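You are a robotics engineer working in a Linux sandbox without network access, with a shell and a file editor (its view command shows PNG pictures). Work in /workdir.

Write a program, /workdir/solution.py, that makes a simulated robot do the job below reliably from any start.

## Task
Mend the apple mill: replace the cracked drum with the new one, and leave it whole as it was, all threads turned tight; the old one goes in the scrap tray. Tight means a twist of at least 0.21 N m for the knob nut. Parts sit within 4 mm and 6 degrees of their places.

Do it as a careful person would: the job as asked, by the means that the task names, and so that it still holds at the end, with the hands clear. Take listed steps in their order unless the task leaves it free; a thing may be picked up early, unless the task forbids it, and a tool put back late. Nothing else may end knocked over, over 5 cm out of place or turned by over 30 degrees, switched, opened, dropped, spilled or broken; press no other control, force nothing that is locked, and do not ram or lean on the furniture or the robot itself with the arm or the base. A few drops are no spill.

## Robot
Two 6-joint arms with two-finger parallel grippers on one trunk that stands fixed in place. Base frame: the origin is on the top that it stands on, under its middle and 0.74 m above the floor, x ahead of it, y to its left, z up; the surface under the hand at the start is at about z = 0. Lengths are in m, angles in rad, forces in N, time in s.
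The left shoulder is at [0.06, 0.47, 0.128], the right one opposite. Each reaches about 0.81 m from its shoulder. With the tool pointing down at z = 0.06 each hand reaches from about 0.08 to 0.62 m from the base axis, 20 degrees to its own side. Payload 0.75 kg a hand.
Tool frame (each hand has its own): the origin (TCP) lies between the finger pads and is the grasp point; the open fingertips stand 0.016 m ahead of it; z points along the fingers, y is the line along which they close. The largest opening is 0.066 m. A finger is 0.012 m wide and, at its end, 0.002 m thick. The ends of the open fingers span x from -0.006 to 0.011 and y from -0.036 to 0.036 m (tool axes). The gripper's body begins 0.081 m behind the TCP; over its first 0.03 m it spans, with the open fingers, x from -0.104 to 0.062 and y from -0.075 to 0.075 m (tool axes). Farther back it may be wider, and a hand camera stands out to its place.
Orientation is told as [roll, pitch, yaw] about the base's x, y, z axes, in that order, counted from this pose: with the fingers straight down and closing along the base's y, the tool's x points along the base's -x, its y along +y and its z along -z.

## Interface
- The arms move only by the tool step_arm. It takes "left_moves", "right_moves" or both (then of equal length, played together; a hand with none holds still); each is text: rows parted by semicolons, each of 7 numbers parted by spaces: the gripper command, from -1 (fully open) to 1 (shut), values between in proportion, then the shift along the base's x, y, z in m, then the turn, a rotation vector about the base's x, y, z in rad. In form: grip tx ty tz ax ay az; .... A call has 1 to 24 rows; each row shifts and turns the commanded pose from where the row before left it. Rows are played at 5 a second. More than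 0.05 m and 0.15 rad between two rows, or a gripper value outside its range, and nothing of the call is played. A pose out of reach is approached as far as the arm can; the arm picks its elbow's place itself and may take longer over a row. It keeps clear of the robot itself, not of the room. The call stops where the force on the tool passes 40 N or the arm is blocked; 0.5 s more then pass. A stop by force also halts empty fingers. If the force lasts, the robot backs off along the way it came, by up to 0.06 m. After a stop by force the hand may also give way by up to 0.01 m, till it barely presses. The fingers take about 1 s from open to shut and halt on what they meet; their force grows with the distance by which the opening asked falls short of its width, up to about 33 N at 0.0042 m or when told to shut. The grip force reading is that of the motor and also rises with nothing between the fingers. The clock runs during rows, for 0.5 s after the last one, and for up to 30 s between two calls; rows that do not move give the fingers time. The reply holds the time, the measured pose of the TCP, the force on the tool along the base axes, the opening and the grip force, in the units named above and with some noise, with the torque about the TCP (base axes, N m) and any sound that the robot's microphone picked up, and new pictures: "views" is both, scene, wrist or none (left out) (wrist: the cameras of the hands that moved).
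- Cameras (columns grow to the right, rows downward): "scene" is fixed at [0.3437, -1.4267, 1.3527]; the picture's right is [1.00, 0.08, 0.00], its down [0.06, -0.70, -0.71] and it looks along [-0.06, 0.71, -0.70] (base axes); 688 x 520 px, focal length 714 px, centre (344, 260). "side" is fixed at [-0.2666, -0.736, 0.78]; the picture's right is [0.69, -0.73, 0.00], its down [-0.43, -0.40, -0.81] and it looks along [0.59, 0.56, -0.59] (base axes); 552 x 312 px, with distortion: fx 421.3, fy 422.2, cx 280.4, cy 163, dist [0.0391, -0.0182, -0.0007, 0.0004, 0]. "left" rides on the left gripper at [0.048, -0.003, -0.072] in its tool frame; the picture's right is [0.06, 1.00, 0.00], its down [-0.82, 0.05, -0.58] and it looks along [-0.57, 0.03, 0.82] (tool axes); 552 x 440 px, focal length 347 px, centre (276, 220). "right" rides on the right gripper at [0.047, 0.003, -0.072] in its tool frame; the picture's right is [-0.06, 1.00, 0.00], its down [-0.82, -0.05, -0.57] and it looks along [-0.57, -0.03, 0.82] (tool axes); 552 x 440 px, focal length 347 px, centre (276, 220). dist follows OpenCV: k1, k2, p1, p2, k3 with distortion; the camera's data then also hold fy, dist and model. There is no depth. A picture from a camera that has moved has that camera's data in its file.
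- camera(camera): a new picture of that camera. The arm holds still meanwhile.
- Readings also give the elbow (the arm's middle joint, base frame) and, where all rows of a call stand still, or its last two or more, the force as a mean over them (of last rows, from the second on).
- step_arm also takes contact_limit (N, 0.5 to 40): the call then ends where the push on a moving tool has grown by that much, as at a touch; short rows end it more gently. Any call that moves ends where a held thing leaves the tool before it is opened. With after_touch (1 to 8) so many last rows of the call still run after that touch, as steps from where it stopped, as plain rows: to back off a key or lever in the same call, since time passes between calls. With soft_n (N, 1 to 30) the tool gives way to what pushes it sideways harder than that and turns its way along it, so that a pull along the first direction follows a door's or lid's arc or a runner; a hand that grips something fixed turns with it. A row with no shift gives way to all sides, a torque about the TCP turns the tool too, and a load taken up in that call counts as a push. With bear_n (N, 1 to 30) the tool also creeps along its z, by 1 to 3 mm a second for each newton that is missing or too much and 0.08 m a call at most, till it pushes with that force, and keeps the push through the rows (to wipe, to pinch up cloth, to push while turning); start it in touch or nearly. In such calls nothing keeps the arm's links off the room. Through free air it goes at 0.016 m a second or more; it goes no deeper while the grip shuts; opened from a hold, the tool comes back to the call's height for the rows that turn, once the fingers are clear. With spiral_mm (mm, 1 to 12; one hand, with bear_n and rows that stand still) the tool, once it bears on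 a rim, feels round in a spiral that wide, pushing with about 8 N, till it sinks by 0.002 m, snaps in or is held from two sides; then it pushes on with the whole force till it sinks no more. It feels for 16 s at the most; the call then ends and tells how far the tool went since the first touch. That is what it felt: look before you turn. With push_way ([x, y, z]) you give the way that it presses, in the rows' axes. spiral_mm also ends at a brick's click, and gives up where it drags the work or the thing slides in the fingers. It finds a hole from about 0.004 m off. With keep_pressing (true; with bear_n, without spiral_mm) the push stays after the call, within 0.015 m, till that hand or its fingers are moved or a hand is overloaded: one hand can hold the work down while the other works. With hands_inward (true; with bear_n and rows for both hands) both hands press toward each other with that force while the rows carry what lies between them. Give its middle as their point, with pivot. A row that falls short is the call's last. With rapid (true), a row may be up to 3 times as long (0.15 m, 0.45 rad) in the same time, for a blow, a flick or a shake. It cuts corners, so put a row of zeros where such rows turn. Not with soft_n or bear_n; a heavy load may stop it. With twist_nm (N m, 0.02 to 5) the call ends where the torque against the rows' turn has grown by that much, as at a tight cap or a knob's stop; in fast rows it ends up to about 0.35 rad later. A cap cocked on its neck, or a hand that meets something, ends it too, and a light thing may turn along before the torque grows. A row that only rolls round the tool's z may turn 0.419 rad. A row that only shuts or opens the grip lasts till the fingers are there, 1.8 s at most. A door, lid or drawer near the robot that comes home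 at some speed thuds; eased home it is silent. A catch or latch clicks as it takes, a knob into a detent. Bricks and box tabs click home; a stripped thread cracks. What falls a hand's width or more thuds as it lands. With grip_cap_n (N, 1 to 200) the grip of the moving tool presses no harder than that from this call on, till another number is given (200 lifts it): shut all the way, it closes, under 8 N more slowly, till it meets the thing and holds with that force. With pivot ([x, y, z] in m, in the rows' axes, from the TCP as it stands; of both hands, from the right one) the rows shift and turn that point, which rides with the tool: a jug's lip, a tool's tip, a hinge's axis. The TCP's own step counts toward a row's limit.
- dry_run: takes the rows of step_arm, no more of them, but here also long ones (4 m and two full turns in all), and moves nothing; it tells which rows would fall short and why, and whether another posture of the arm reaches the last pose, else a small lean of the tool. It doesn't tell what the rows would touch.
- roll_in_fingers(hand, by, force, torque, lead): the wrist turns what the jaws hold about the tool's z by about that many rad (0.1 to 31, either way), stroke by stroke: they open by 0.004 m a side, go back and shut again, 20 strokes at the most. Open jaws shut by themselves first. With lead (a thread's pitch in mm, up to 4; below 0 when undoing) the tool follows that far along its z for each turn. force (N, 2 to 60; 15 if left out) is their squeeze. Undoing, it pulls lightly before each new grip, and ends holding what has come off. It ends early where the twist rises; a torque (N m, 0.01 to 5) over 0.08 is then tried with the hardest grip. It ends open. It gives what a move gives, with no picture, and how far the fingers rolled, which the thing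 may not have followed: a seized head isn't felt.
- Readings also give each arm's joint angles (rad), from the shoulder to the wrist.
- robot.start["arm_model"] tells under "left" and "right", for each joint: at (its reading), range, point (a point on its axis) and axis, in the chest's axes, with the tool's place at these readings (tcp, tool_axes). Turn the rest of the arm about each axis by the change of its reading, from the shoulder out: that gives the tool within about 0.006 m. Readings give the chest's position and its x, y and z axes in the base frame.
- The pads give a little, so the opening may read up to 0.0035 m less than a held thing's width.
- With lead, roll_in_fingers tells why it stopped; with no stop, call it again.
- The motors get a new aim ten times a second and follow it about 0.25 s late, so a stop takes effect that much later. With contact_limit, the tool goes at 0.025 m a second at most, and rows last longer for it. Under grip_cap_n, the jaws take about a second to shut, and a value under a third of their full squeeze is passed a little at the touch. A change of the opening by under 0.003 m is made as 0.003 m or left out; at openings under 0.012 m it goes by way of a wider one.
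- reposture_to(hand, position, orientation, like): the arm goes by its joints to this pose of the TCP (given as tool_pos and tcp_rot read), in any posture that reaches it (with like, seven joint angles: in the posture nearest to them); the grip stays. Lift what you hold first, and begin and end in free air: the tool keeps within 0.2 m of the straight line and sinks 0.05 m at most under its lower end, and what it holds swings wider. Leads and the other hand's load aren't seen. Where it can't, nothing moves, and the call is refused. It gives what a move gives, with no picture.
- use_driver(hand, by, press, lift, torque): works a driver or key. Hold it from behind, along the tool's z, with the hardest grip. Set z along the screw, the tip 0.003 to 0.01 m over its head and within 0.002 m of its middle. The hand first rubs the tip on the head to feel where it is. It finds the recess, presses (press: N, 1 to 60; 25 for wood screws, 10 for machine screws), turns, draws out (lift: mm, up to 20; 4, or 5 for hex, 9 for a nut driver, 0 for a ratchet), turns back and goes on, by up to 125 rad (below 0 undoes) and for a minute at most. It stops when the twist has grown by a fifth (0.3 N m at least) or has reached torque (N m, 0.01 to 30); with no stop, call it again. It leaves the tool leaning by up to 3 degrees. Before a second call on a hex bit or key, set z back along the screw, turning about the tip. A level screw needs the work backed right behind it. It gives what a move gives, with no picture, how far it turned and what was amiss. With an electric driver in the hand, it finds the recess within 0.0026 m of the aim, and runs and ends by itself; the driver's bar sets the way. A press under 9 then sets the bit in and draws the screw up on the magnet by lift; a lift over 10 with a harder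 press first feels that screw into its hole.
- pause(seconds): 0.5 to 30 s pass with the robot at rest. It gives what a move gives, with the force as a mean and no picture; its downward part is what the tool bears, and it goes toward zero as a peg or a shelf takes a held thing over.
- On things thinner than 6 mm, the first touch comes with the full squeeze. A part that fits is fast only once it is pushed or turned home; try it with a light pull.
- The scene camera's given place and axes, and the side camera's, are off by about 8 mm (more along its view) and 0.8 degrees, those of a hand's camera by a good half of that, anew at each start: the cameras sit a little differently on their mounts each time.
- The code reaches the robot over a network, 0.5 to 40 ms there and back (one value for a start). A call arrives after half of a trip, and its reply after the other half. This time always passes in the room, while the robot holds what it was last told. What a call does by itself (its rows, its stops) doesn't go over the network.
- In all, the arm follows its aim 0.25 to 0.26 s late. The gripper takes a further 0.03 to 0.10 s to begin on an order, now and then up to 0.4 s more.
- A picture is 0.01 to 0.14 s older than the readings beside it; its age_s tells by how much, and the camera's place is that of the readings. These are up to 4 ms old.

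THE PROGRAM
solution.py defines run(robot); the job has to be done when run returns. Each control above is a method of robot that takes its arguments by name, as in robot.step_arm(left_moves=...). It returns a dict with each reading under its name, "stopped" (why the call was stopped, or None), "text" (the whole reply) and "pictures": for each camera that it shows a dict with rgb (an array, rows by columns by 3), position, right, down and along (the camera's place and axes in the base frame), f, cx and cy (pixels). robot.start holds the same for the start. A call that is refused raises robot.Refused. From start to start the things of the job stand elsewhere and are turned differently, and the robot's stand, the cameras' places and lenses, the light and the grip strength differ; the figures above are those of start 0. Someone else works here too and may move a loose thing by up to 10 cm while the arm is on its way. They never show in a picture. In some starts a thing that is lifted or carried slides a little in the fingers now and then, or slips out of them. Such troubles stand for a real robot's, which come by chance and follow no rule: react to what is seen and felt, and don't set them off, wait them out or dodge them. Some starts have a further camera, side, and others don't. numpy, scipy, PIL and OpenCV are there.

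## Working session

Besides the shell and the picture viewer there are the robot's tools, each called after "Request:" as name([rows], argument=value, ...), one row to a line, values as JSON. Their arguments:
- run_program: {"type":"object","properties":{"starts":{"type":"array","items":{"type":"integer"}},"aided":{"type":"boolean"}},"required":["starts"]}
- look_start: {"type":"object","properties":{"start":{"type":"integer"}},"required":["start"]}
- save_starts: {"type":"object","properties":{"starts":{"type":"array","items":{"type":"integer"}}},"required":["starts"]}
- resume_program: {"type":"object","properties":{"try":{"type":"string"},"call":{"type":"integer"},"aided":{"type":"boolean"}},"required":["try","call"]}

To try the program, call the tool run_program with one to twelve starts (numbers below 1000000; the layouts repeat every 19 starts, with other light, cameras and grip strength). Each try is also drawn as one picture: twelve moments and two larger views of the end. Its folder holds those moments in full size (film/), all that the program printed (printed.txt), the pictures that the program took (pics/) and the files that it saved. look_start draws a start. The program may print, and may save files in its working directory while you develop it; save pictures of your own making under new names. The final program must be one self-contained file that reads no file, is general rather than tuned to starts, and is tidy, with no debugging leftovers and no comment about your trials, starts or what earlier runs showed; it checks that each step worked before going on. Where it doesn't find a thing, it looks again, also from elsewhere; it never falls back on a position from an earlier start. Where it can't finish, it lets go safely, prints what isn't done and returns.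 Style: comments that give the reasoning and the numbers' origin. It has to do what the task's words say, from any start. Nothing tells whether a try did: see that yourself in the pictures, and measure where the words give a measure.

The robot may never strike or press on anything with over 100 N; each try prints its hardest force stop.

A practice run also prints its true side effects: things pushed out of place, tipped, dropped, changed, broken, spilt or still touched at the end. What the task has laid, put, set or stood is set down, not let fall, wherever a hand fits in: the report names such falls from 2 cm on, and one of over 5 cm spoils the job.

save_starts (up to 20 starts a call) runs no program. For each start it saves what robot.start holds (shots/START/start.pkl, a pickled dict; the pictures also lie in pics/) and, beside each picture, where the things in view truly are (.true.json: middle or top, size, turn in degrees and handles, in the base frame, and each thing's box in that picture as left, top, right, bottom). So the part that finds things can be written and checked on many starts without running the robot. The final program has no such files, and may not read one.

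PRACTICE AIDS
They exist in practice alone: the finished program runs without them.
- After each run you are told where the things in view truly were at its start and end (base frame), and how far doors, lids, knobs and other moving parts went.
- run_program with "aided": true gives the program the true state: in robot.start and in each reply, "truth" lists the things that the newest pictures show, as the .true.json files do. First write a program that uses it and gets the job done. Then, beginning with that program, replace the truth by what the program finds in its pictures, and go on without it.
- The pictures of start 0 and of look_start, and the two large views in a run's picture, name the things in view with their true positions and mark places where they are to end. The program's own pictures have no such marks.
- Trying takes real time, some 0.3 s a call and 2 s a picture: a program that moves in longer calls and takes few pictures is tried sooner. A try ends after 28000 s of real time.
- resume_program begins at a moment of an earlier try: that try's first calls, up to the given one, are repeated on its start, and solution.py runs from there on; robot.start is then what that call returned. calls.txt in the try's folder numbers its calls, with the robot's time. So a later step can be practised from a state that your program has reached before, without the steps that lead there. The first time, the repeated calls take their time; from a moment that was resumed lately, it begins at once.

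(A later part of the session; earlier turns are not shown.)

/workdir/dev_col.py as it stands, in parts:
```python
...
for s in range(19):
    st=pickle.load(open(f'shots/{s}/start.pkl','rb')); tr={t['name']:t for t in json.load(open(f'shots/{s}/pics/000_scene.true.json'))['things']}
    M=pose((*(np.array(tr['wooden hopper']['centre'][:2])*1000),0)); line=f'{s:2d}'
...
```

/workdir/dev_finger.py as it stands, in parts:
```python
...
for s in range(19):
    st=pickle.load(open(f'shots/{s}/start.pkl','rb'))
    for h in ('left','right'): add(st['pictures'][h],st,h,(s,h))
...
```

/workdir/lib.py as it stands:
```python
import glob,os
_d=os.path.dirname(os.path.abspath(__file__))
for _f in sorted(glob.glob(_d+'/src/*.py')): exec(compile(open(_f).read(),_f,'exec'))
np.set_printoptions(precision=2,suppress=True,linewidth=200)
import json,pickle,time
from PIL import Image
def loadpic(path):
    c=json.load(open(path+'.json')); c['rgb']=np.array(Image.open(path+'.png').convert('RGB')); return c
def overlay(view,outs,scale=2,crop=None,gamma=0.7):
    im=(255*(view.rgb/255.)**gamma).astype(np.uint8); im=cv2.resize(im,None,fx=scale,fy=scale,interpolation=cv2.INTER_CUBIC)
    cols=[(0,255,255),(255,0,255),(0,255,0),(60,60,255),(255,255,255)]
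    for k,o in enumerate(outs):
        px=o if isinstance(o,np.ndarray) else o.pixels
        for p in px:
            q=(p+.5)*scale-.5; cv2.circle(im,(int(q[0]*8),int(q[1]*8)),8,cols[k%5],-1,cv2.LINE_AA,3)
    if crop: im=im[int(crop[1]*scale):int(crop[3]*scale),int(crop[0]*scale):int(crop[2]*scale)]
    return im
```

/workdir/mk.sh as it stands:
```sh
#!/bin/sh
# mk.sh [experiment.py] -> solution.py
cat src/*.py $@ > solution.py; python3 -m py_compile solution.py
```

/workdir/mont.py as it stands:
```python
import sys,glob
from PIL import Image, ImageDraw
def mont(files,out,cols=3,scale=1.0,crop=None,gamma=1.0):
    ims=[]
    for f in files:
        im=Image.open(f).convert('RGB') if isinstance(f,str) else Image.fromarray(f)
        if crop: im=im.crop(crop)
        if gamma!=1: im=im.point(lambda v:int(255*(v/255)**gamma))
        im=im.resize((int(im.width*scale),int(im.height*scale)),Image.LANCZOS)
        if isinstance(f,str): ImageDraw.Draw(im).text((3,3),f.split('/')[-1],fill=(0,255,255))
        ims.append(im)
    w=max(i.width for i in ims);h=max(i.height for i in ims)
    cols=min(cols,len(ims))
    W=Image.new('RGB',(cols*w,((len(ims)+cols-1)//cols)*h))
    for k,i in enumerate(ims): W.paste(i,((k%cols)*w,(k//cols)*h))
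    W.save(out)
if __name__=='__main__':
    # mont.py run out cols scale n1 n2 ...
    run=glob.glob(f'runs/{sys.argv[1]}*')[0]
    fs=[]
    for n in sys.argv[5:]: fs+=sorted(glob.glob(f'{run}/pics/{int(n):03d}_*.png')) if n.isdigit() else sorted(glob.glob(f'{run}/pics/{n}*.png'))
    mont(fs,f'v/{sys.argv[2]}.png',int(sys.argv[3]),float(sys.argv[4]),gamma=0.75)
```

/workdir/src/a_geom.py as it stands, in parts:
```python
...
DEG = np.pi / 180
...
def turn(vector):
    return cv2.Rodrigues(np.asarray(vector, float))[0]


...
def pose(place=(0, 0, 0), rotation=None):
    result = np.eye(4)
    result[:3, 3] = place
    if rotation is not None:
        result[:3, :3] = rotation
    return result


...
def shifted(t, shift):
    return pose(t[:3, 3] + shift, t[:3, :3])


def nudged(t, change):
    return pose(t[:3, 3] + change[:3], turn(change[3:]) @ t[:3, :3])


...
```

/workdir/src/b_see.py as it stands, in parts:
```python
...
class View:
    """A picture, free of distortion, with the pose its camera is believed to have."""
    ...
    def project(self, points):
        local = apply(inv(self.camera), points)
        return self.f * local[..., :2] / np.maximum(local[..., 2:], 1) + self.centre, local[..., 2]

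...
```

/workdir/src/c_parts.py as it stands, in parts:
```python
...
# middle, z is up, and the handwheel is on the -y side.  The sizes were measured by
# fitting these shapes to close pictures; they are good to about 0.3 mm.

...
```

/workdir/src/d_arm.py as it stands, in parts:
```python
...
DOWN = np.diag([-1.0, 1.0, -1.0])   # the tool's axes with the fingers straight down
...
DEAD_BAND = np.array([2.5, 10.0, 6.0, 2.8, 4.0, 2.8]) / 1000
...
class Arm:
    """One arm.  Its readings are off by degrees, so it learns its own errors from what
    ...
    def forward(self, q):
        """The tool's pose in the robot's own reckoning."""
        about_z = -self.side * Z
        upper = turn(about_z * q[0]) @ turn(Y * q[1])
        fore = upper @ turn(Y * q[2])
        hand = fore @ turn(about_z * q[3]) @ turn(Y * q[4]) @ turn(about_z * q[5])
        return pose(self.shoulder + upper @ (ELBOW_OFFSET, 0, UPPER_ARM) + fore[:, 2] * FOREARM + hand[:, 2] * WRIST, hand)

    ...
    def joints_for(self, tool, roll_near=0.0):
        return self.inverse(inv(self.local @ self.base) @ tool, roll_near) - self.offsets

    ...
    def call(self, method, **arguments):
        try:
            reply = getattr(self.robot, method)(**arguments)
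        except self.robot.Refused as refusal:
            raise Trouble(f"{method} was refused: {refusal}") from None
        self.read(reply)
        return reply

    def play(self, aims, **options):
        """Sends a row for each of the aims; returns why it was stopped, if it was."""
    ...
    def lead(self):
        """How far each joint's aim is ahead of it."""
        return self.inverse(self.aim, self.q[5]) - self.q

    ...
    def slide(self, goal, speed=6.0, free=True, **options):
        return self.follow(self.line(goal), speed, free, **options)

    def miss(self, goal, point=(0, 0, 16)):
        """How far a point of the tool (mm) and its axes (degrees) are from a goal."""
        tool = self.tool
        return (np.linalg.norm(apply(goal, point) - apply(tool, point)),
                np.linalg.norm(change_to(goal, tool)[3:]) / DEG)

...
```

View /workdir/start0/pics/000_scene.png

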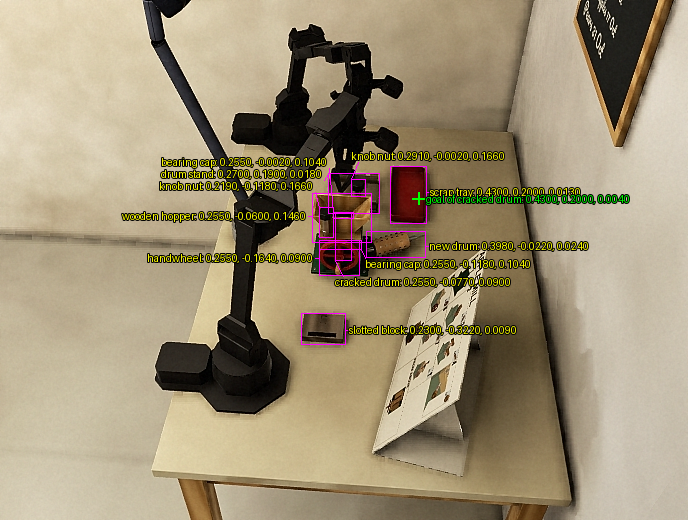

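```bash
cd /workdir && ls v runs runs/002_start8/pics | head -80; cat exp_fine.py; cat shots/0/pics/*scene.true.json | head -80
```

```text
runs:
002_start8
003_start8
004_start4
004_start8
004_start9
005_start8

runs/002_start8/pics:
000_left.json
000_left.png
000_right.json
000_right.png
000_scene.json
000_scene.png
000_side.json
000_side.png
005_right.json
005_right.png
008_right.json
008_right.png
010_right.json
010_right.png
012_right.json
012_right.png
015_right.json
015_right.png
017_right.json
017_right.png
019_right.json
019_right.png
022_right.json
022_right.png
024_right.json
024_right.png
026_right.json
026_right.png
030_right.json
030_right.png
032_right.json
032_right.png
034_right.json
034_right.png
038_right.json
038_right.png
043_left.json
043_left.png
045_left.json
045_left.png
047_left.json
047_left.png
050_left.json
050_left.png
052_left.json
052_left.png

v:
a.png
b.png
c.png
def run(robot):
    rng=np.random.default_rng(2)
    arms=[Arm(robot,'left'),Arm(robot,'right')]
    L,R=arms
    print('fk check',[a.miss(a.told) for a in arms], L.q, robot.start['left_joint angles'])
    L.slide(pose((250,400,300),DOWN),25)
    for a,c in ((R,(255,-180,200)),(R,(291,-2,225)),(R,(200,-300,60)),(R,(250,-400,300)),(L,(291,-2,225)),(L,(200,150,100))):
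        a.slide(pose((c[0],c[1],max(c[2],235)),DOWN),25); print('arrive',np.round(a.miss(pose((c[0],c[1],max(c[2],235)),DOWN)),2))
        for k in range(5):
            g=nudged(pose(c,DOWN),np.r_[rng.uniform(-1,1,3)*(4 if k<3 else 1),rng.uniform(-1,1,3)*0.01])
            if k<3: a.slide(g,6)
            o=[]
            for i in range(9):
                o.append('%.1f/%.1f'%a.miss(g))
                if a.settle(g,0.3,tries=1): break
            a.play([a.aim]*5)
            print(a.name,c,' '.join(o),'| after wait %.1f/%.1f'%a.miss(g), a.reply['stopped'])
        a.slide(pose((c[0],c[1],max(c[2],235)),DOWN),25)
{"time_s": 0.0, "things": [{"name": "new drum", "centre": [0.398, -0.022, 0.024], "size": [0.172, 0.047, 0.047], "yaw": 27.0, "tilt": 0, "foot_top_z": [0.0, 0.047], "box": [366, 231, 425, 257]}, {"name": "spacer ring", "centre": [0.255, -0.132, 0.089], "size": [0.024, 0.024, 0.013], "yaw": 90.0, "tilt": 90, "foot_top_z": [0.077, 0.101]}, {"name": "handwheel", "centre": [0.255, -0.164, 0.09], "size": [0.1, 0.1, 0.046], "yaw": 90.0, "tilt": 90, "foot_top_z": [0.039, 0.14], "box": [319, 240, 359, 275]}, {"name": "bearing cap", "centre": [0.255, -0.002, 0.104], "size": [0.014, 0.104, 0.028], "yaw": -90.0, "tilt": 0, "foot_top_z": [0.09, 0.118], "box": [333, 212, 353, 218]}, {"name": "bearing cap", "centre": [0.255, -0.118, 0.104], "size": [0.014, 0.104, 0.028], "yaw": -90.0, "tilt": 0, "foot_top_z": [0.09, 0.118], "box": [319, 240, 361, 249]}, {"name": "wooden hopper", "centre": [0.255, -0.06, 0.146], "size": [0.136, 0.144, 0.056], "yaw": -90.0, "tilt": 0, "foot_top_z": [0.118, 0.174], "box": [312, 193, 371, 242]}, {"name": "knob nut", "centre": [0.291, -0.002, 0.166], "size": [0.033, 0.033, 0.08], "yaw": -90.0, "tilt": 0, "foot_top_z": [0.126, 0.206], "box": [351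, 179, 365, 196]}, {"name": "knob nut", "centre": [0.219, -0.118, 0.166], "size": [0.033, 0.033, 0.08], "yaw": -90.0, "tilt": 0, "foot_top_z": [0.126, 0.206], "box": [319, 207, 333, 237]}, {"name": "cracked drum", "centre": [0.255, -0.077, 0.09], "size": [0.172, 0.047, 0.047], "yaw": -90.0, "tilt": 0, "foot_top_z": [0.067, 0.114], "box": [335, 212, 351, 260]}, {"name": "scrap tray inside", "top": [0.43, 0.2, 0.004], "size": [0.22, 0.09], "yaw": -90.0}, {"name": "drum stand", "centre": [0.27, 0.19, 0.018], "size": [0.14, 0.15, 0.036], "yaw": -90.0, "tilt": 0, "foot_top_z": [0.0, 0.036], "box": [328, 173, 379, 213]}, {"name": "scrap tray", "centre": [0.43, 0.2, 0.013], "size": [0.23, 0.1, 0.025], "yaw": -90.0, "tilt": 0, "foot_top_z": [0.0, 0.025], "box": [390, 166, 426, 223]}, {"name": "slotted block", "centre": [0.23, -0.322, 0.009], "size": [0.074, 0.1, 0.018], "yaw": -90.0, "tilt": 0, "foot_top_z": [0.0, 0.018], "box": [301, 313, 345, 344]}]}
```

```bash
cd /workdir && python3 mont.py 002 a 3 1.0 5 8 10 12 15 17 && python3 mont.py 002 b 3 1.0 19 22 24 26 30 32 && python3 mont.py 002 c 3 1.0 34 38 43 45 47 50 52
```

```text
(no output)
```

View /workdir/v/a.png

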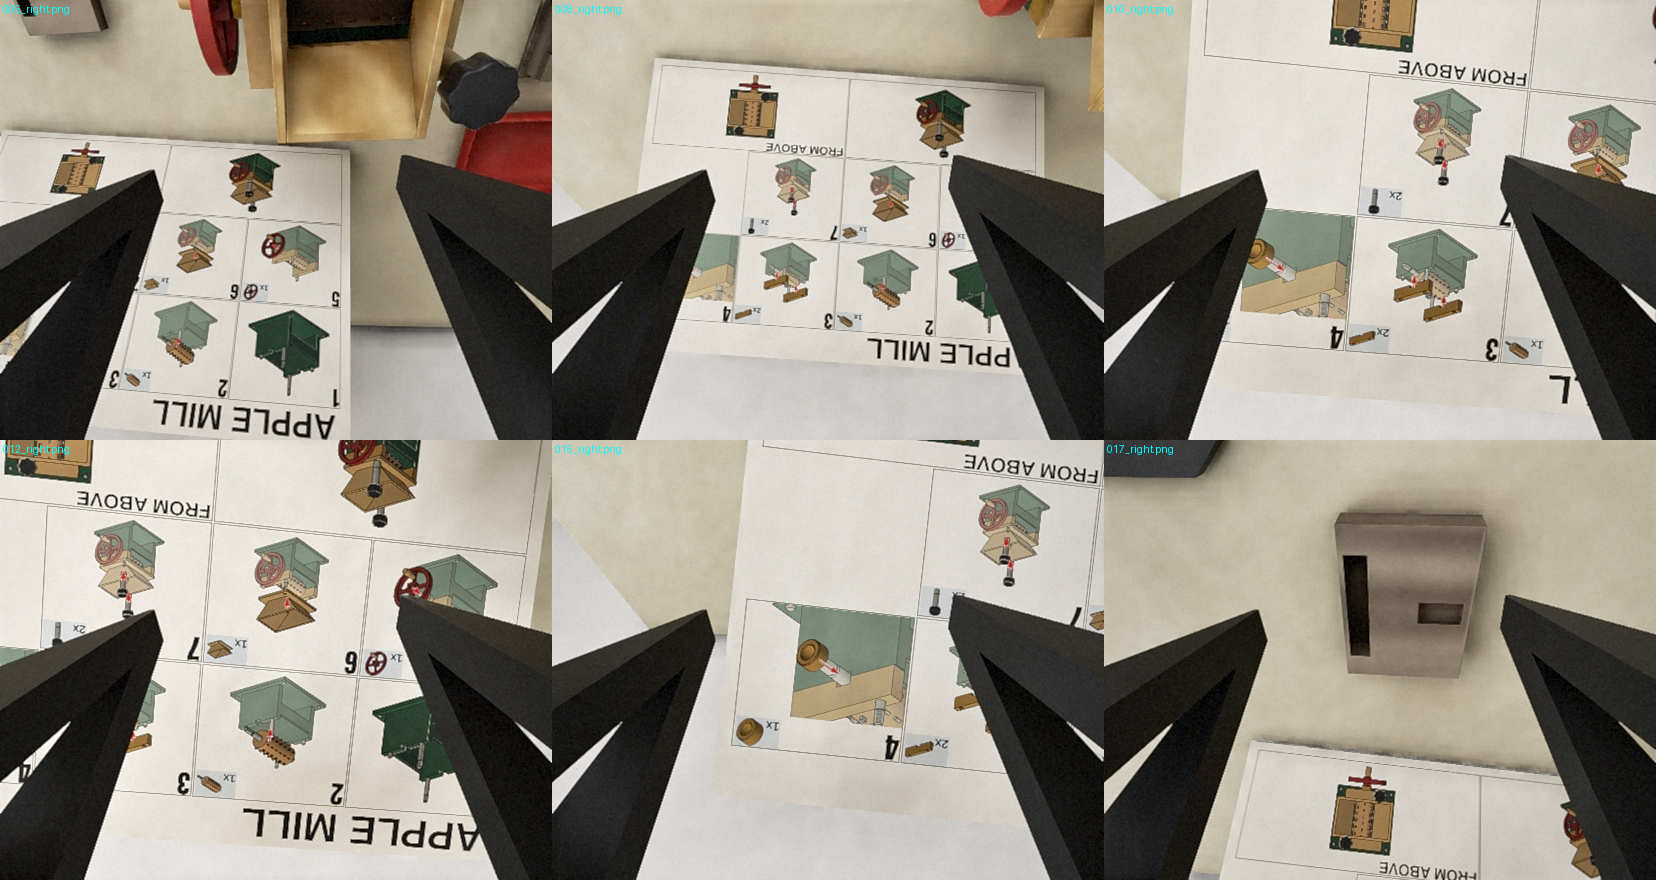

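View /workdir/v/b.png

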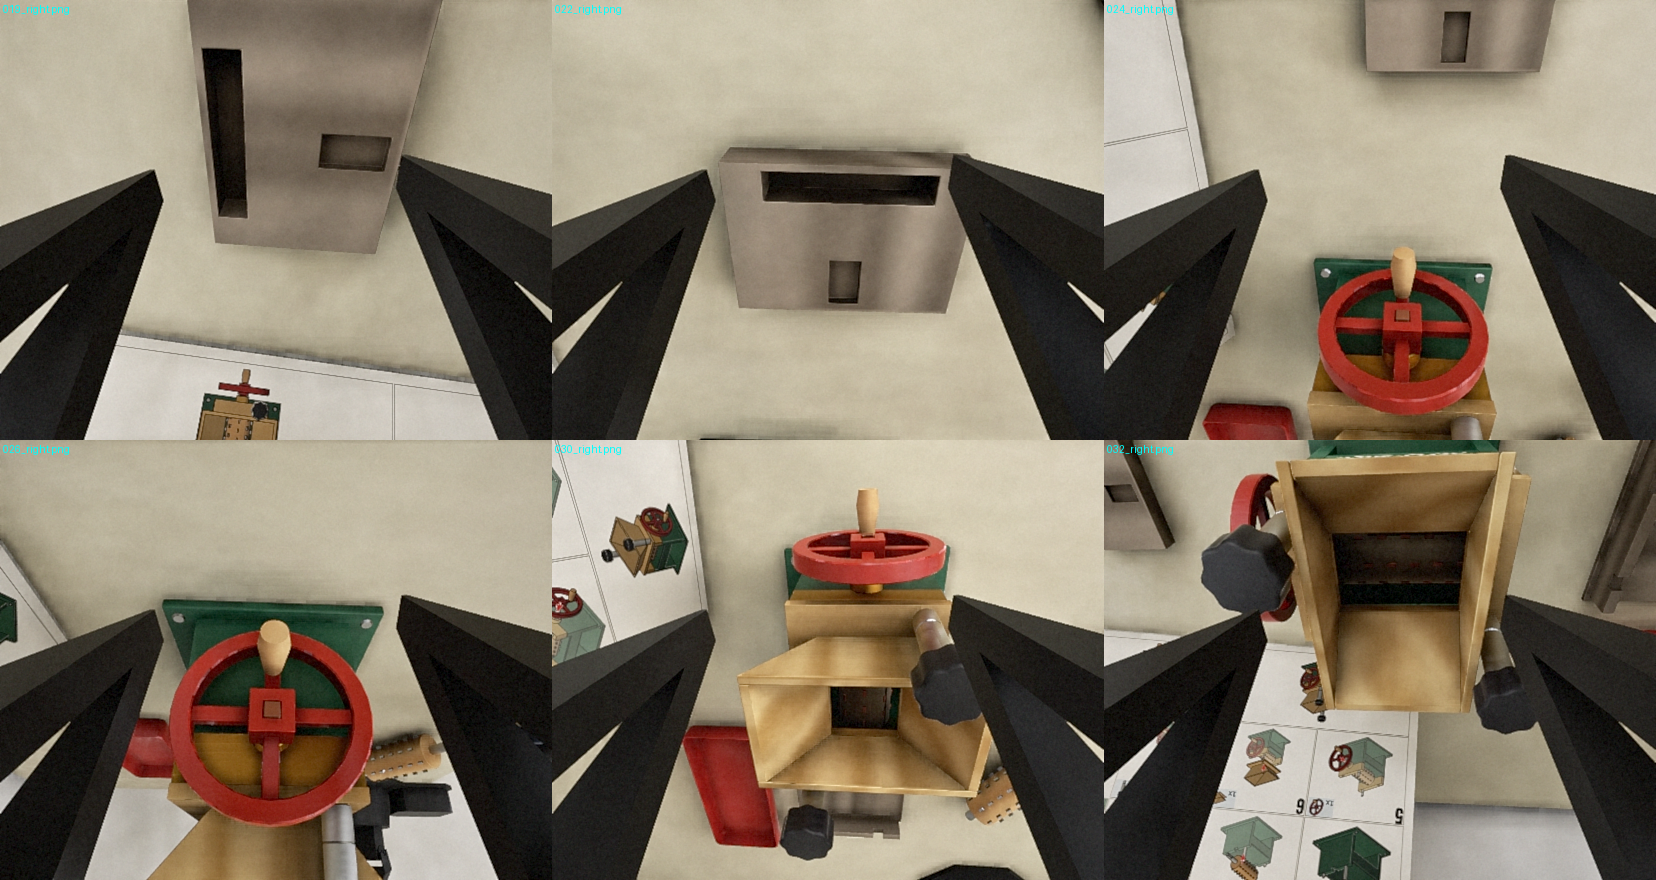

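View /workdir/v/c.png

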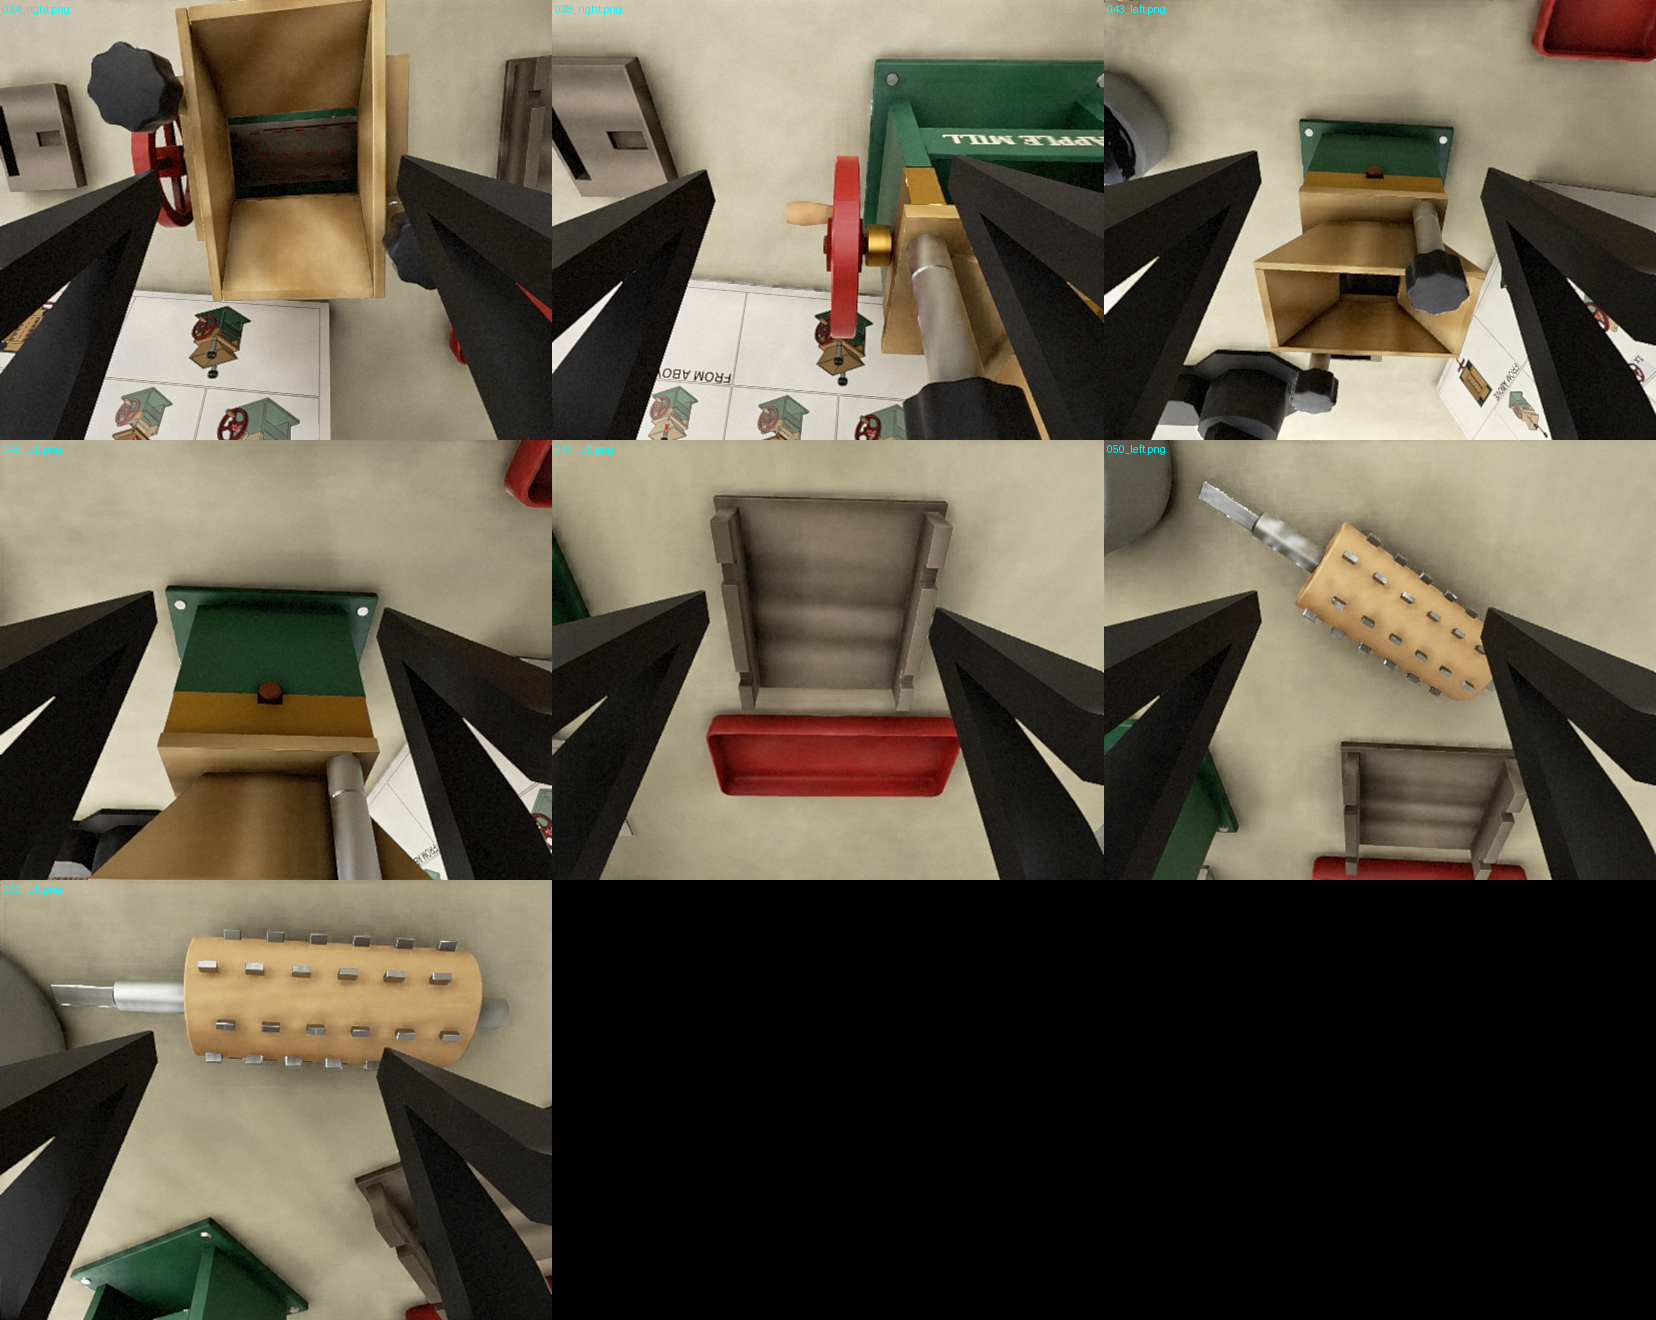

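```bash
cd /workdir && cat > dev_top.py <<'E'
from lib import *
from mont import mont
ims=[]
for s in range(19):
    st=pickle.load(open(f'shots/{s}/start.pkl','rb'))
    v=View(st['pictures']['scene'])
    xs=np.arange(-100,750,2.6); ys=np.arange(620,-620,-2.6)
    G=np.stack(np.meshgrid(xs,ys),-1); P=np.concatenate([G,np.zeros(G.shape[:2]+(1,))],-1)
    px,_=v.project(P)
    im=cv2.remap(v.rgb,px[...,0].astype(np.float32),px[...,1].astype(np.float32),cv2.INTER_LINEAR)
    im=np.ascontiguousarray((255*(im/255.)**.8).astype(np.uint8))
    T=json.load(open(f'shots/{s}/pics/000_scene.true.json'))['things']
    for t in T:
        if t['name'] in('new drum','drum stand','scrap tray','slotted block','wooden hopper'):
            c=np.array(t['centre'][:2])*1000; a=t['yaw']*DEG; R=turn(Z*a)[:2,:2]; h=np.array(t['size'][:2])*500
            p=np.array([c+R@(h*k) for k in ((1,1),(1,-1),(-1,-1),(-1,1))])
            cv2.polylines(im,[np.int32(np.c_[(p[:,0]+100)/2.6,(620-p[:,1])/2.6])],True,(0,255,255),1)
    cv2.putText(im,str(s),(5,20),0,.7,(0,0,255),2)
    ims.append(im)
mont(ims,'v/a.png',7,0.85)
E
python3 dev_top.py
```

```text
(no output)
```

View /workdir/v/a.png

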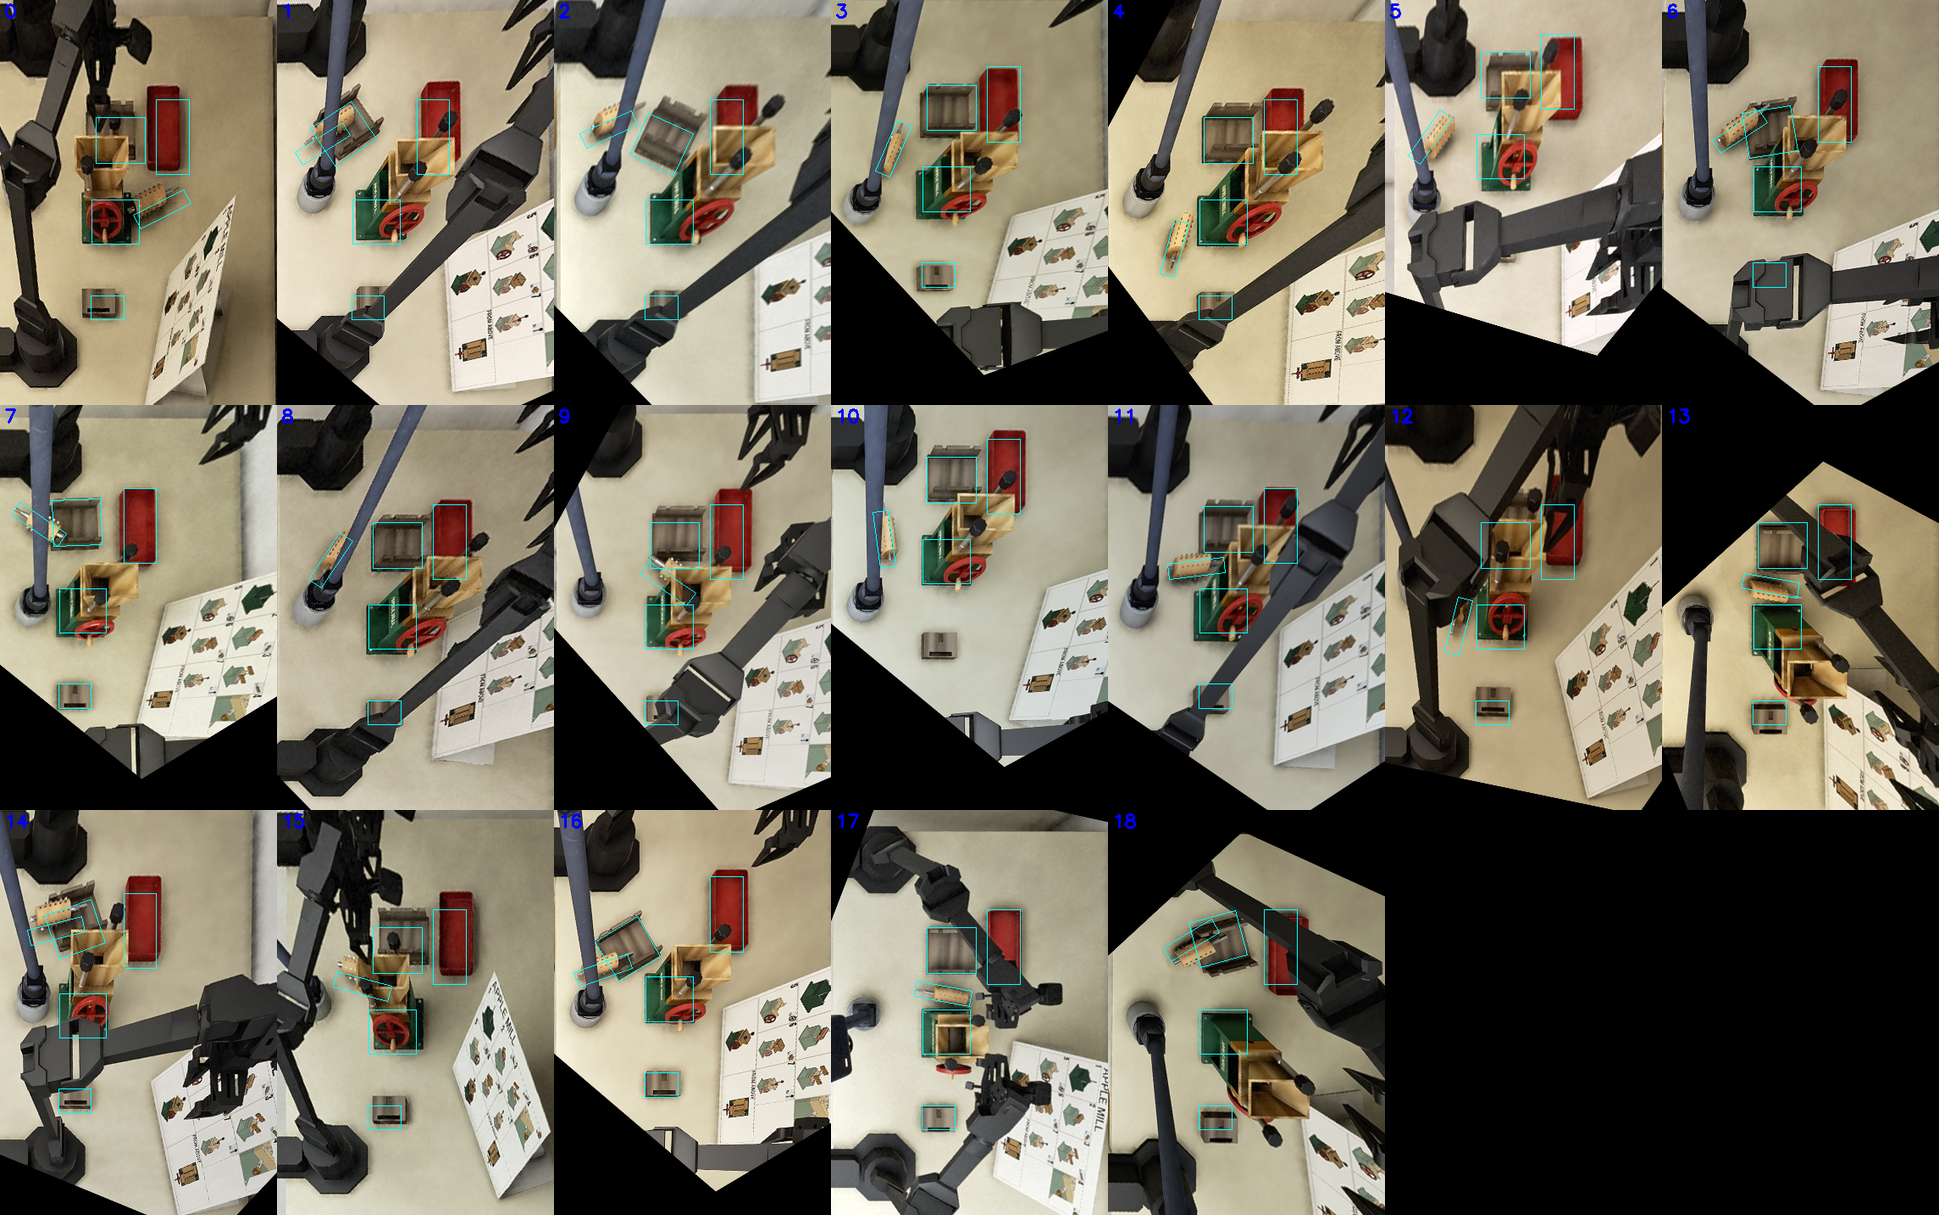

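```bash
cd /workdir && cat > exp_fine.py <<'E'
def run(robot):
    np.set_printoptions(precision=1,suppress=True,linewidth=200)
    rng=np.random.default_rng(2)
    arms=[Arm(robot,'left'),Arm(robot,'right')]
    L,R=arms
    def anchor(a,T):
        e=Rotation.from_matrix(T[:3,:3]@DOWN.T).as_euler('xyz')
        t0=a.reply['t'] if hasattr(a,'reply') else 0
        a.reply=a.call('reposture_to',hand=a.name,position=list(T[:3,3]/1000),orientation=list(e))
        a.aim=T
        print('anchor',a.name,'dt',a.reply['t']-t0,'lead',a.lead()*1000,a.reply['text'][:150].replace('\n',' '))
    anchor(L,pose((250,400,300),DOWN))
    a=R
    for c in ((255,-180,200),(291,-2,217),(200,-300,60)):
        anchor(a,pose((c[0],c[1],max(c[2],225)),DOWN))
        a.slide(pose(c,DOWN),10,free=False)
        print('arrive',np.round(a.miss(pose(c,DOWN)),2),'lead',a.lead()*1000)
        for w in (0.5,1,2,5,10):
            a.call('pause',seconds=w); print('  wait',w,a.lead()*1000)
        for k in range(3):
            g=nudged(pose(c,DOWN),np.r_[rng.uniform(-1,1,3)*3,rng.uniform(-1,1,3)*0.01])
            want=a.joints_for(g,a.q[5]); up=a.joints_for(shifted(g,Z*5),a.q[5])
            s=np.where(want-up>=0,1,-1); corr=np.zeros(6)
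            o=[]
            for i in range(5):
                back=want-s*(DEAD_BAND*1.0+0.004)+corr
                end=want+s*DEAD_BAND+corr
                a.play([a.forward(q) for q in (back,back,back,(back+end)/2,(back+3*end)/4,end,end,end,end)])
                o.append('%.1f/%.1f'%a.miss(g)); e=want-a.q; corr+=e
            print(c,' '.join(o),'corr',corr*1000,'s',s,a.reply['stopped'])
E
./mk.sh exp_fine.py
```

```text
(no output)
```

Request:
run_program(starts=[8], aided=true)

```text
start 8: the program ran to its end; ended at 182 s after 67 calls; force stops 0; side effects: none; picture: runs/006_start8/film.png
truly, at the start (base frame, m): new drum middle [0.064, 0.144, 0.024], turned -124.0 degrees; spacer ring middle [0.255, -0.133, 0.089], turned 90.0 degrees; handwheel middle [0.255, -0.164, 0.09], turned 90.0 degrees; bearing cap middle [0.255, -0.002, 0.104], turned -90.0 degrees; bearing cap middle [0.255, -0.118, 0.104], turned -90.0 degrees; wooden hopper middle [0.255, -0.06, 0.146], turned -90.0 degrees; knob nut middle [0.291, -0.002, 0.166], turned -90.0 degrees; knob nut middle [0.219, -0.118, 0.166], turned -90.0 degrees; cracked drum middle [0.255, -0.077, 0.09], turned -90.0 degrees; scrap tray inside top [0.43, 0.2, 0.004], turned -90.0 degrees; drum stand middle [0.27, 0.19, 0.018], turned -90.0 degrees; leaflet middle [0.495, -0.257, 0.133], turned -95.0 degrees; scrap tray middle [0.43, 0.2, 0.013], turned -90.0 degrees; slotted block middle [0.23, -0.322, 0.009], turned -90.0 degrees
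truly, at the end (base frame, m): new drum middle [0.064, 0.144, 0.024], turned -124.0 degrees; handwheel middle [0.255, -0.164, 0.09], turned 90.0 degrees; bearing cap middle [0.255, -0.002, 0.104], turned -90.0 degrees; bearing cap middle [0.255, -0.118, 0.104], turned -90.0 degrees; wooden hopper middle [0.255, -0.06, 0.146], turned -90.0 degrees; knob nut middle [0.291, -0.002, 0.166], turned -90.0 degrees; knob nut middle [0.219, -0.118, 0.166], turned -90.0 degrees; cracked drum middle [0.255, -0.077, 0.09], turned -90.0 degrees; scrap tray inside top [0.43, 0.2, 0.004], turned -90.0 degrees; slotted block middle [0.23, -0.322, 0.009], turned -90.0 degrees; leaflet middle [0.495, -0.257, 0.133], turned -95.0 degrees; drum stand middle [0.27, 0.19, 0.018], turned -90.0 degrees; scrap tray middle [0.43, 0.2, 0.013], turned -90.0 degrees
[3.5, -2.0, 4.3] left_wrist_torque: [0.11, 0.17, 0.
arrive [7.3 1.5] lead [ -1.8 -27.2   2.    0.   -8.5  -0.7]
  wait 0.5 [ -1.6 -27.    1.6   0.   -8.5  -0.5]
  wait 1 [ -1.7 -26.5   1.1   0.   -8.4  -0.6]
  wait 2 [ -1.  -24.7  -1.   -1.1  -6.4   1.2]
  wait 5 [ -1.3 -22.9  -2.8   0.6  -5.3   0.7]
  wait 10 [ -0.8 -20.6  -3.1  -0.6  -5.6  -0.7]
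(255, -180, 200) 7.5/1.0 1.3/0.4 0.5/0.2 0.5/0.2 1.0/0.1 corr [  3.1 -12.8 -10.4  -3.    2.8   2.7] s [ 1  1  1 -1 -1  1] None
(255, -180, 200) 7.2/1.2 1.6/0.3 0.9/0.2 0.2/0.1 1.6/0.6 corr [  1.9  -9.  -14.9  -2.1   9.5   2.3] s [ 1  1  1  1 -1 -1] None
(255, -180, 200) 8.2/1.0 1.5/0.2 1.5/0.2 1.0/0.3 0.4/0.3 corr [ -0.4 -10.9 -13.4   1.    6.3  -0.6] s [ 1  1  1  1 -1 -1] None
anchor right dt 2.1000000000000014 lead [  0.1 -12.1  -9.8  -0.5  -4.1   3. ] t: 62.7 left_tool_pos: [0.2496, 0.4, 0.2969] left_tcp_rot: [0.002, 0.009, -0.004] left_ft_force: [0.1, -0.4, 1.0] left_wrist_torque: [-0.01, -0.01, -0
arrive [17.3  2.1] lead [  0.5 -36.8  -5.6  -3.   -1.4  -2. ]
  wait 0.5 [  0.4 -36.4  -6.3  -3.   -1.   -2.2]
  wait 1 [ -0.1 -31.4 -14.5  -2.1   4.8  -2.4]
  wait 2 [  0.3 -34.3  -6.4  -2.1  -0.4  -2. ]
  wait 5 [  1.  -32.6  -5.9  -3.   -0.8  -1.6]
  wait 10 [  0.  -26.4  -8.5  -0.6   0.1  -1.9]
(291, -2, 217) 17.4/2.0 1.4/0.3 2.2/0.3 1.8/0.2 0.5/0.1 corr [  2.2 -25.8 -11.8  -2.1   1.7   0.5] s [ 1 -1  1 -1 -1 -1] None
(291, -2, 217) 12.4/1.7 5.1/0.5 1.0/0.2 0.8/0.1 7.1/0.7 corr [  1.3 -14.8  -5.8  -2.3  -0.9   1.2] s [ 1 -1  1  1 -1  1] None
(291, -2, 217) 8.7/1.2 7.0/0.8 0.6/0.3 6.4/0.7 5.0/0.3 corr [  2.5 -20.7 -12.6  -3.2   4.    1.9] s [ 1 -1  1 -1 -1 -1] None
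anchor right dt 2.4000000000000057 lead [ -6.1 -14.2   0.1   0.3  -3.7  -6. ] t: 122.0 left_tool_pos: [0.2496, 0.4001, 0.297] left_tcp_rot: [0.002, 0.009, -0.004] left_ft_force: [0.9, 0.0, -0.1] left_wrist_torque: [0.04, 0.03, 0
arrive [5.8 1.1] lead [-2.2 -0.  -1.9  1.1 -4.5 -0.2]
  wait 0.5 [-2.3 -0.1 -2.7  1.1 -3.7 -0.3]
  wait 1 [-2.1  0.2 -3.8  1.1 -2.9 -0.1]
  wait 2 [-3.1  0.1 -4.1  2.7 -4.  -1.9]
  wait 5 [-1.2 -0.6 -5.6  0.8 -3.1  1. ]
  wait 10 [-0.9 -2.1 -7.1  1.6 -0.8 -1.1]
(200, -300, 60) 5.7/1.0 0.5/0.1 0.5/0.2 0.3/0.2 0.7/0.2 corr [-0.7 -7.7 -9.8 -2.7  0.2  2.7] s [ 1  1  1  1 -1 -1] None
(200, -300, 60) 5.8/0.7 0.6/0.4 0.6/0.2 0.9/0.1 0.8/0.2 corr [ -3.9  -8.  -10.8   5.9   2.1  -7.9] s [ 1  1  1 -1 -1  1] None
(200, -300, 60) 5.8/0.8 0.4/0.2 0.5/0.3 1.0/0.4 1.1/0.2 corr [  0.6  -5.8 -12.5  -0.3   2.5   2.4] s [ 1  1  1  1 -1 -1] None
```

```bash
cd /workdir && cat > exp_fine.py <<'E'
def run(robot):
    np.set_printoptions(precision=1,suppress=True,linewidth=200)
    arms=[Arm(robot,'left'),Arm(robot,'right')]
    L,R=arms
    def anchor(a,T):
        e=Rotation.from_matrix(T[:3,:3]@DOWN.T).as_euler('xyz')
        a.reply=a.call('reposture_to',hand=a.name,position=list(T[:3,3]/1000),orientation=list(e))
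        a.aim=T
    anchor(L,pose((250,400,300),DOWN))
    a=R
    anchor(a,pose((291,-2,225),DOWN))
    for i in range(8):
        r=a.call('pause',seconds=.5); print(r['right_tool_pos'],r['right_tcp_rot'],r['right_joint angles'],(a.q*1000))
    want=a.joints_for(pose((291,-2,217),DOWN))
    print('want',want*1000)
    for d in ((0,-20,-12),(0,-40,-12),(0,-20,-12),(0,0,-12),(0,-20,-12),(0,-20,-30),(0,-20,-12),(0,-20,10),(0,-20,-12),(0,-20,-60),(0,-20,-120),(0,-20,-200),(0,-20,-120),(0,-20,-12)):
        q=want+np.r_[d,0,0,0]/1000
        a.play([a.forward(q)]*6)
        print(d,'q-want',(a.q-want)*1000,'joints',(np.delete(a.reply['right_joint angles'],2)-want)*1000,a.told[:3,3],a.reply['stopped'])
E
./mk.sh exp_fine.py
```

```text
(no output)
```

Request:
run_program(starts=[8], aided=true)

```text
start 8: the program ran to its end; ended at 35 s after 24 calls; force stops 0; side effects: none; picture: runs/007_start8/film.png
truly, at the start (base frame, m): new drum middle [0.064, 0.144, 0.024], turned -124.0 degrees; spacer ring middle [0.255, -0.133, 0.089], turned 90.0 degrees; handwheel middle [0.255, -0.164, 0.09], turned 90.0 degrees; bearing cap middle [0.255, -0.002, 0.104], turned -90.0 degrees; bearing cap middle [0.255, -0.118, 0.104], turned -90.0 degrees; wooden hopper middle [0.255, -0.06, 0.146], turned -90.0 degrees; knob nut middle [0.291, -0.002, 0.166], turned -90.0 degrees; knob nut middle [0.219, -0.118, 0.166], turned -90.0 degrees; cracked drum middle [0.255, -0.077, 0.09], turned -90.0 degrees; scrap tray inside top [0.43, 0.2, 0.004], turned -90.0 degrees; drum stand middle [0.27, 0.19, 0.018], turned -90.0 degrees; leaflet middle [0.495, -0.257, 0.133], turned -95.0 degrees; scrap tray middle [0.43, 0.2, 0.013], turned -90.0 degrees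; slotted block middle [0.23, -0.322, 0.009], turned -90.0 degrees
truly, at the end (base frame, m): new drum middle [0.064, 0.144, 0.024], turned -124.0 degrees; handwheel middle [0.255, -0.164, 0.09], turned 90.0 degrees; bearing cap middle [0.255, -0.002, 0.104], turned -90.0 degrees; bearing cap middle [0.255, -0.118, 0.104], turned -90.0 degrees; wooden hopper middle [0.255, -0.06, 0.146], turned -90.0 degrees; knob nut middle [0.291, -0.002, 0.166], turned -90.0 degrees; knob nut middle [0.219, -0.118, 0.166], turned -90.0 degrees; cracked drum middle [0.255, -0.077, 0.09], turned -90.0 degrees; scrap tray inside top [0.43, 0.2, 0.004], turned -90.0 degrees; drum stand middle [0.27, 0.19, 0.018], turned -90.0 degrees; scrap tray middle [0.43, 0.2, 0.013], turned -90.0 degrees; leaflet middle [0.495, -0.257, 0.133], turned -95.0 degrees; slotted block middle [0.23, -0.322, 0.009], turned -90.0 degrees
.2909, -0.0013, 0.2178] [-0.014, 0.009, 0.003] [1.112, 0.737, 0.0, 0.469, 0.002, 1.953, 1.108] [1112.2  739.8  462.2    2.  1956.1 1109.8]
[0.291, -0.0013, 0.2178] [-0.014, 0.009, 0.003] [1.112, 0.737, 0.0, 0.468, 0.002, 1.953, 1.108] [1112.   740.3  461.3    2.  1956.6 1109.7]
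[0.291, -0.0013, 0.2178] [-0.014, 0.009, 0.003] [1.112, 0.737, 0.0, 0.468, 0.002, 1.955, 1.108] [1112.   740.3  461.3    2.  1956.6 1109.7]
[0.291, -0.0013, 0.2178] [-0.014, 0.009, 0.003] [1.112, 0.737, 0.0, 0.468, 0.002, 1.955, 1.108] [1112.   740.3  461.3    2.  1956.6 1109.7]
[0.291, -0.0013, 0.2177] [-0.014, 0.009, 0.003] [1.112, 0.738, 0.0, 0.468, 0.002, 1.955, 1.108] [1112.   739.9  462.5    2.  1955.8 1109.7]
want [1112.1  697.4  543.8    0.  1900.4 1112.1]
(0, -20, -12) q-want [-0.  10.2 -7.1 -0.5  2.3 -2.2] joints [-0.1  7.6 -0.8  0.  -1.4 -4.1] [291.6  -1.  213.7] None
(0, -40, -12) q-want [-0.4 -7.7  0.1 -0.5 -2.7 -2.6] joints [-0.1 -8.4  1.2  0.  -1.4 -2.1] [291.2  -2.3 221. ] None
(0, -20, -12) q-want [-0.3 -5.9  6.9 -0.5 -6.9 -2.5] joints [-0.1 -8.4 11.2  0.  -8.4 -4.1] [291.3  -2.  218.1] None
(0, 0, -12) q-want [-0.1  8.1 -1.9  1.4 -2.2 -3.6] joints [-0.1  5.6  2.2  2.  -3.4 -4.1] [291.4  -0.7 213.3] None
(0, -20, -12) q-want [ 0.7 13.8 -7.1 -1.4  2.7 -1.7] joints [-0.1 11.6 -2.8  0.   0.6 -2.1] [291.5  -0.7 211.8] None
(0, -20, -30) q-want [  0.2  11.5 -30.8  -0.    8.1  -2.8] joints [ -0.1   5.6 -19.8   0.    1.6  -4.1] [292.    0.3 219.7] None
(0, -20, -12) q-want [ -0.2  10.1 -13.4   0.9   1.5  -3.9] joints [-0.1  9.6 -9.8  2.   0.6 -4.1] [291.8  -0.2 215.5] None
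(0, -20, 10) q-want [ 0.3  6.3 23.   0.1 -2.5 -1.8] joints [-0.1  4.6 27.2  0.  -3.4 -2.1] [290.2  -3.2 207.2] None
(0, -20, -12) q-want [-0.3  2.9 -0.7  0.9  0.5 -4. ] joints [-0.1  0.6  4.2  0.  -1.4 -4.1] [291.1  -1.8 215.7] None
(0, -20, -60) q-want [  0.4  -3.  -35.   -1.1  -7.2  -2.4] joints [ -0.1  -6.4 -28.8   0.  -10.4  -4.1] [293.    2.1 228.6] None
(0, -20, -120) q-want [   0.2   -2.3 -129.7   -0.4   11.3   -2.9] joints [  -0.1   -4.4 -126.8    0.    10.6   -4.1] [294.7   5.5 255.5] None
(0, -20, -200) q-want [   0.9   -7.8 -181.9    0.6   -6.8    0.5] joints [  -0.1   -6.4 -183.8    2.    -5.4    1.9] [296.7  10.9 274.5] None
(0, -20, -120) q-want [   0.6   25.3 -147.8    1.2   16.1    0.9] joints [  -0.1   26.6 -150.8    2.    17.6    1.9] [295.8   9.  246. ] None
(0, -20, -12) q-want [ -0.2  21.4 -16.6   2.4   4.2   0.5] joints [ -0.1  19.6 -12.8   3.    1.6   1.9] [291.9   0.6 210.5] None
```

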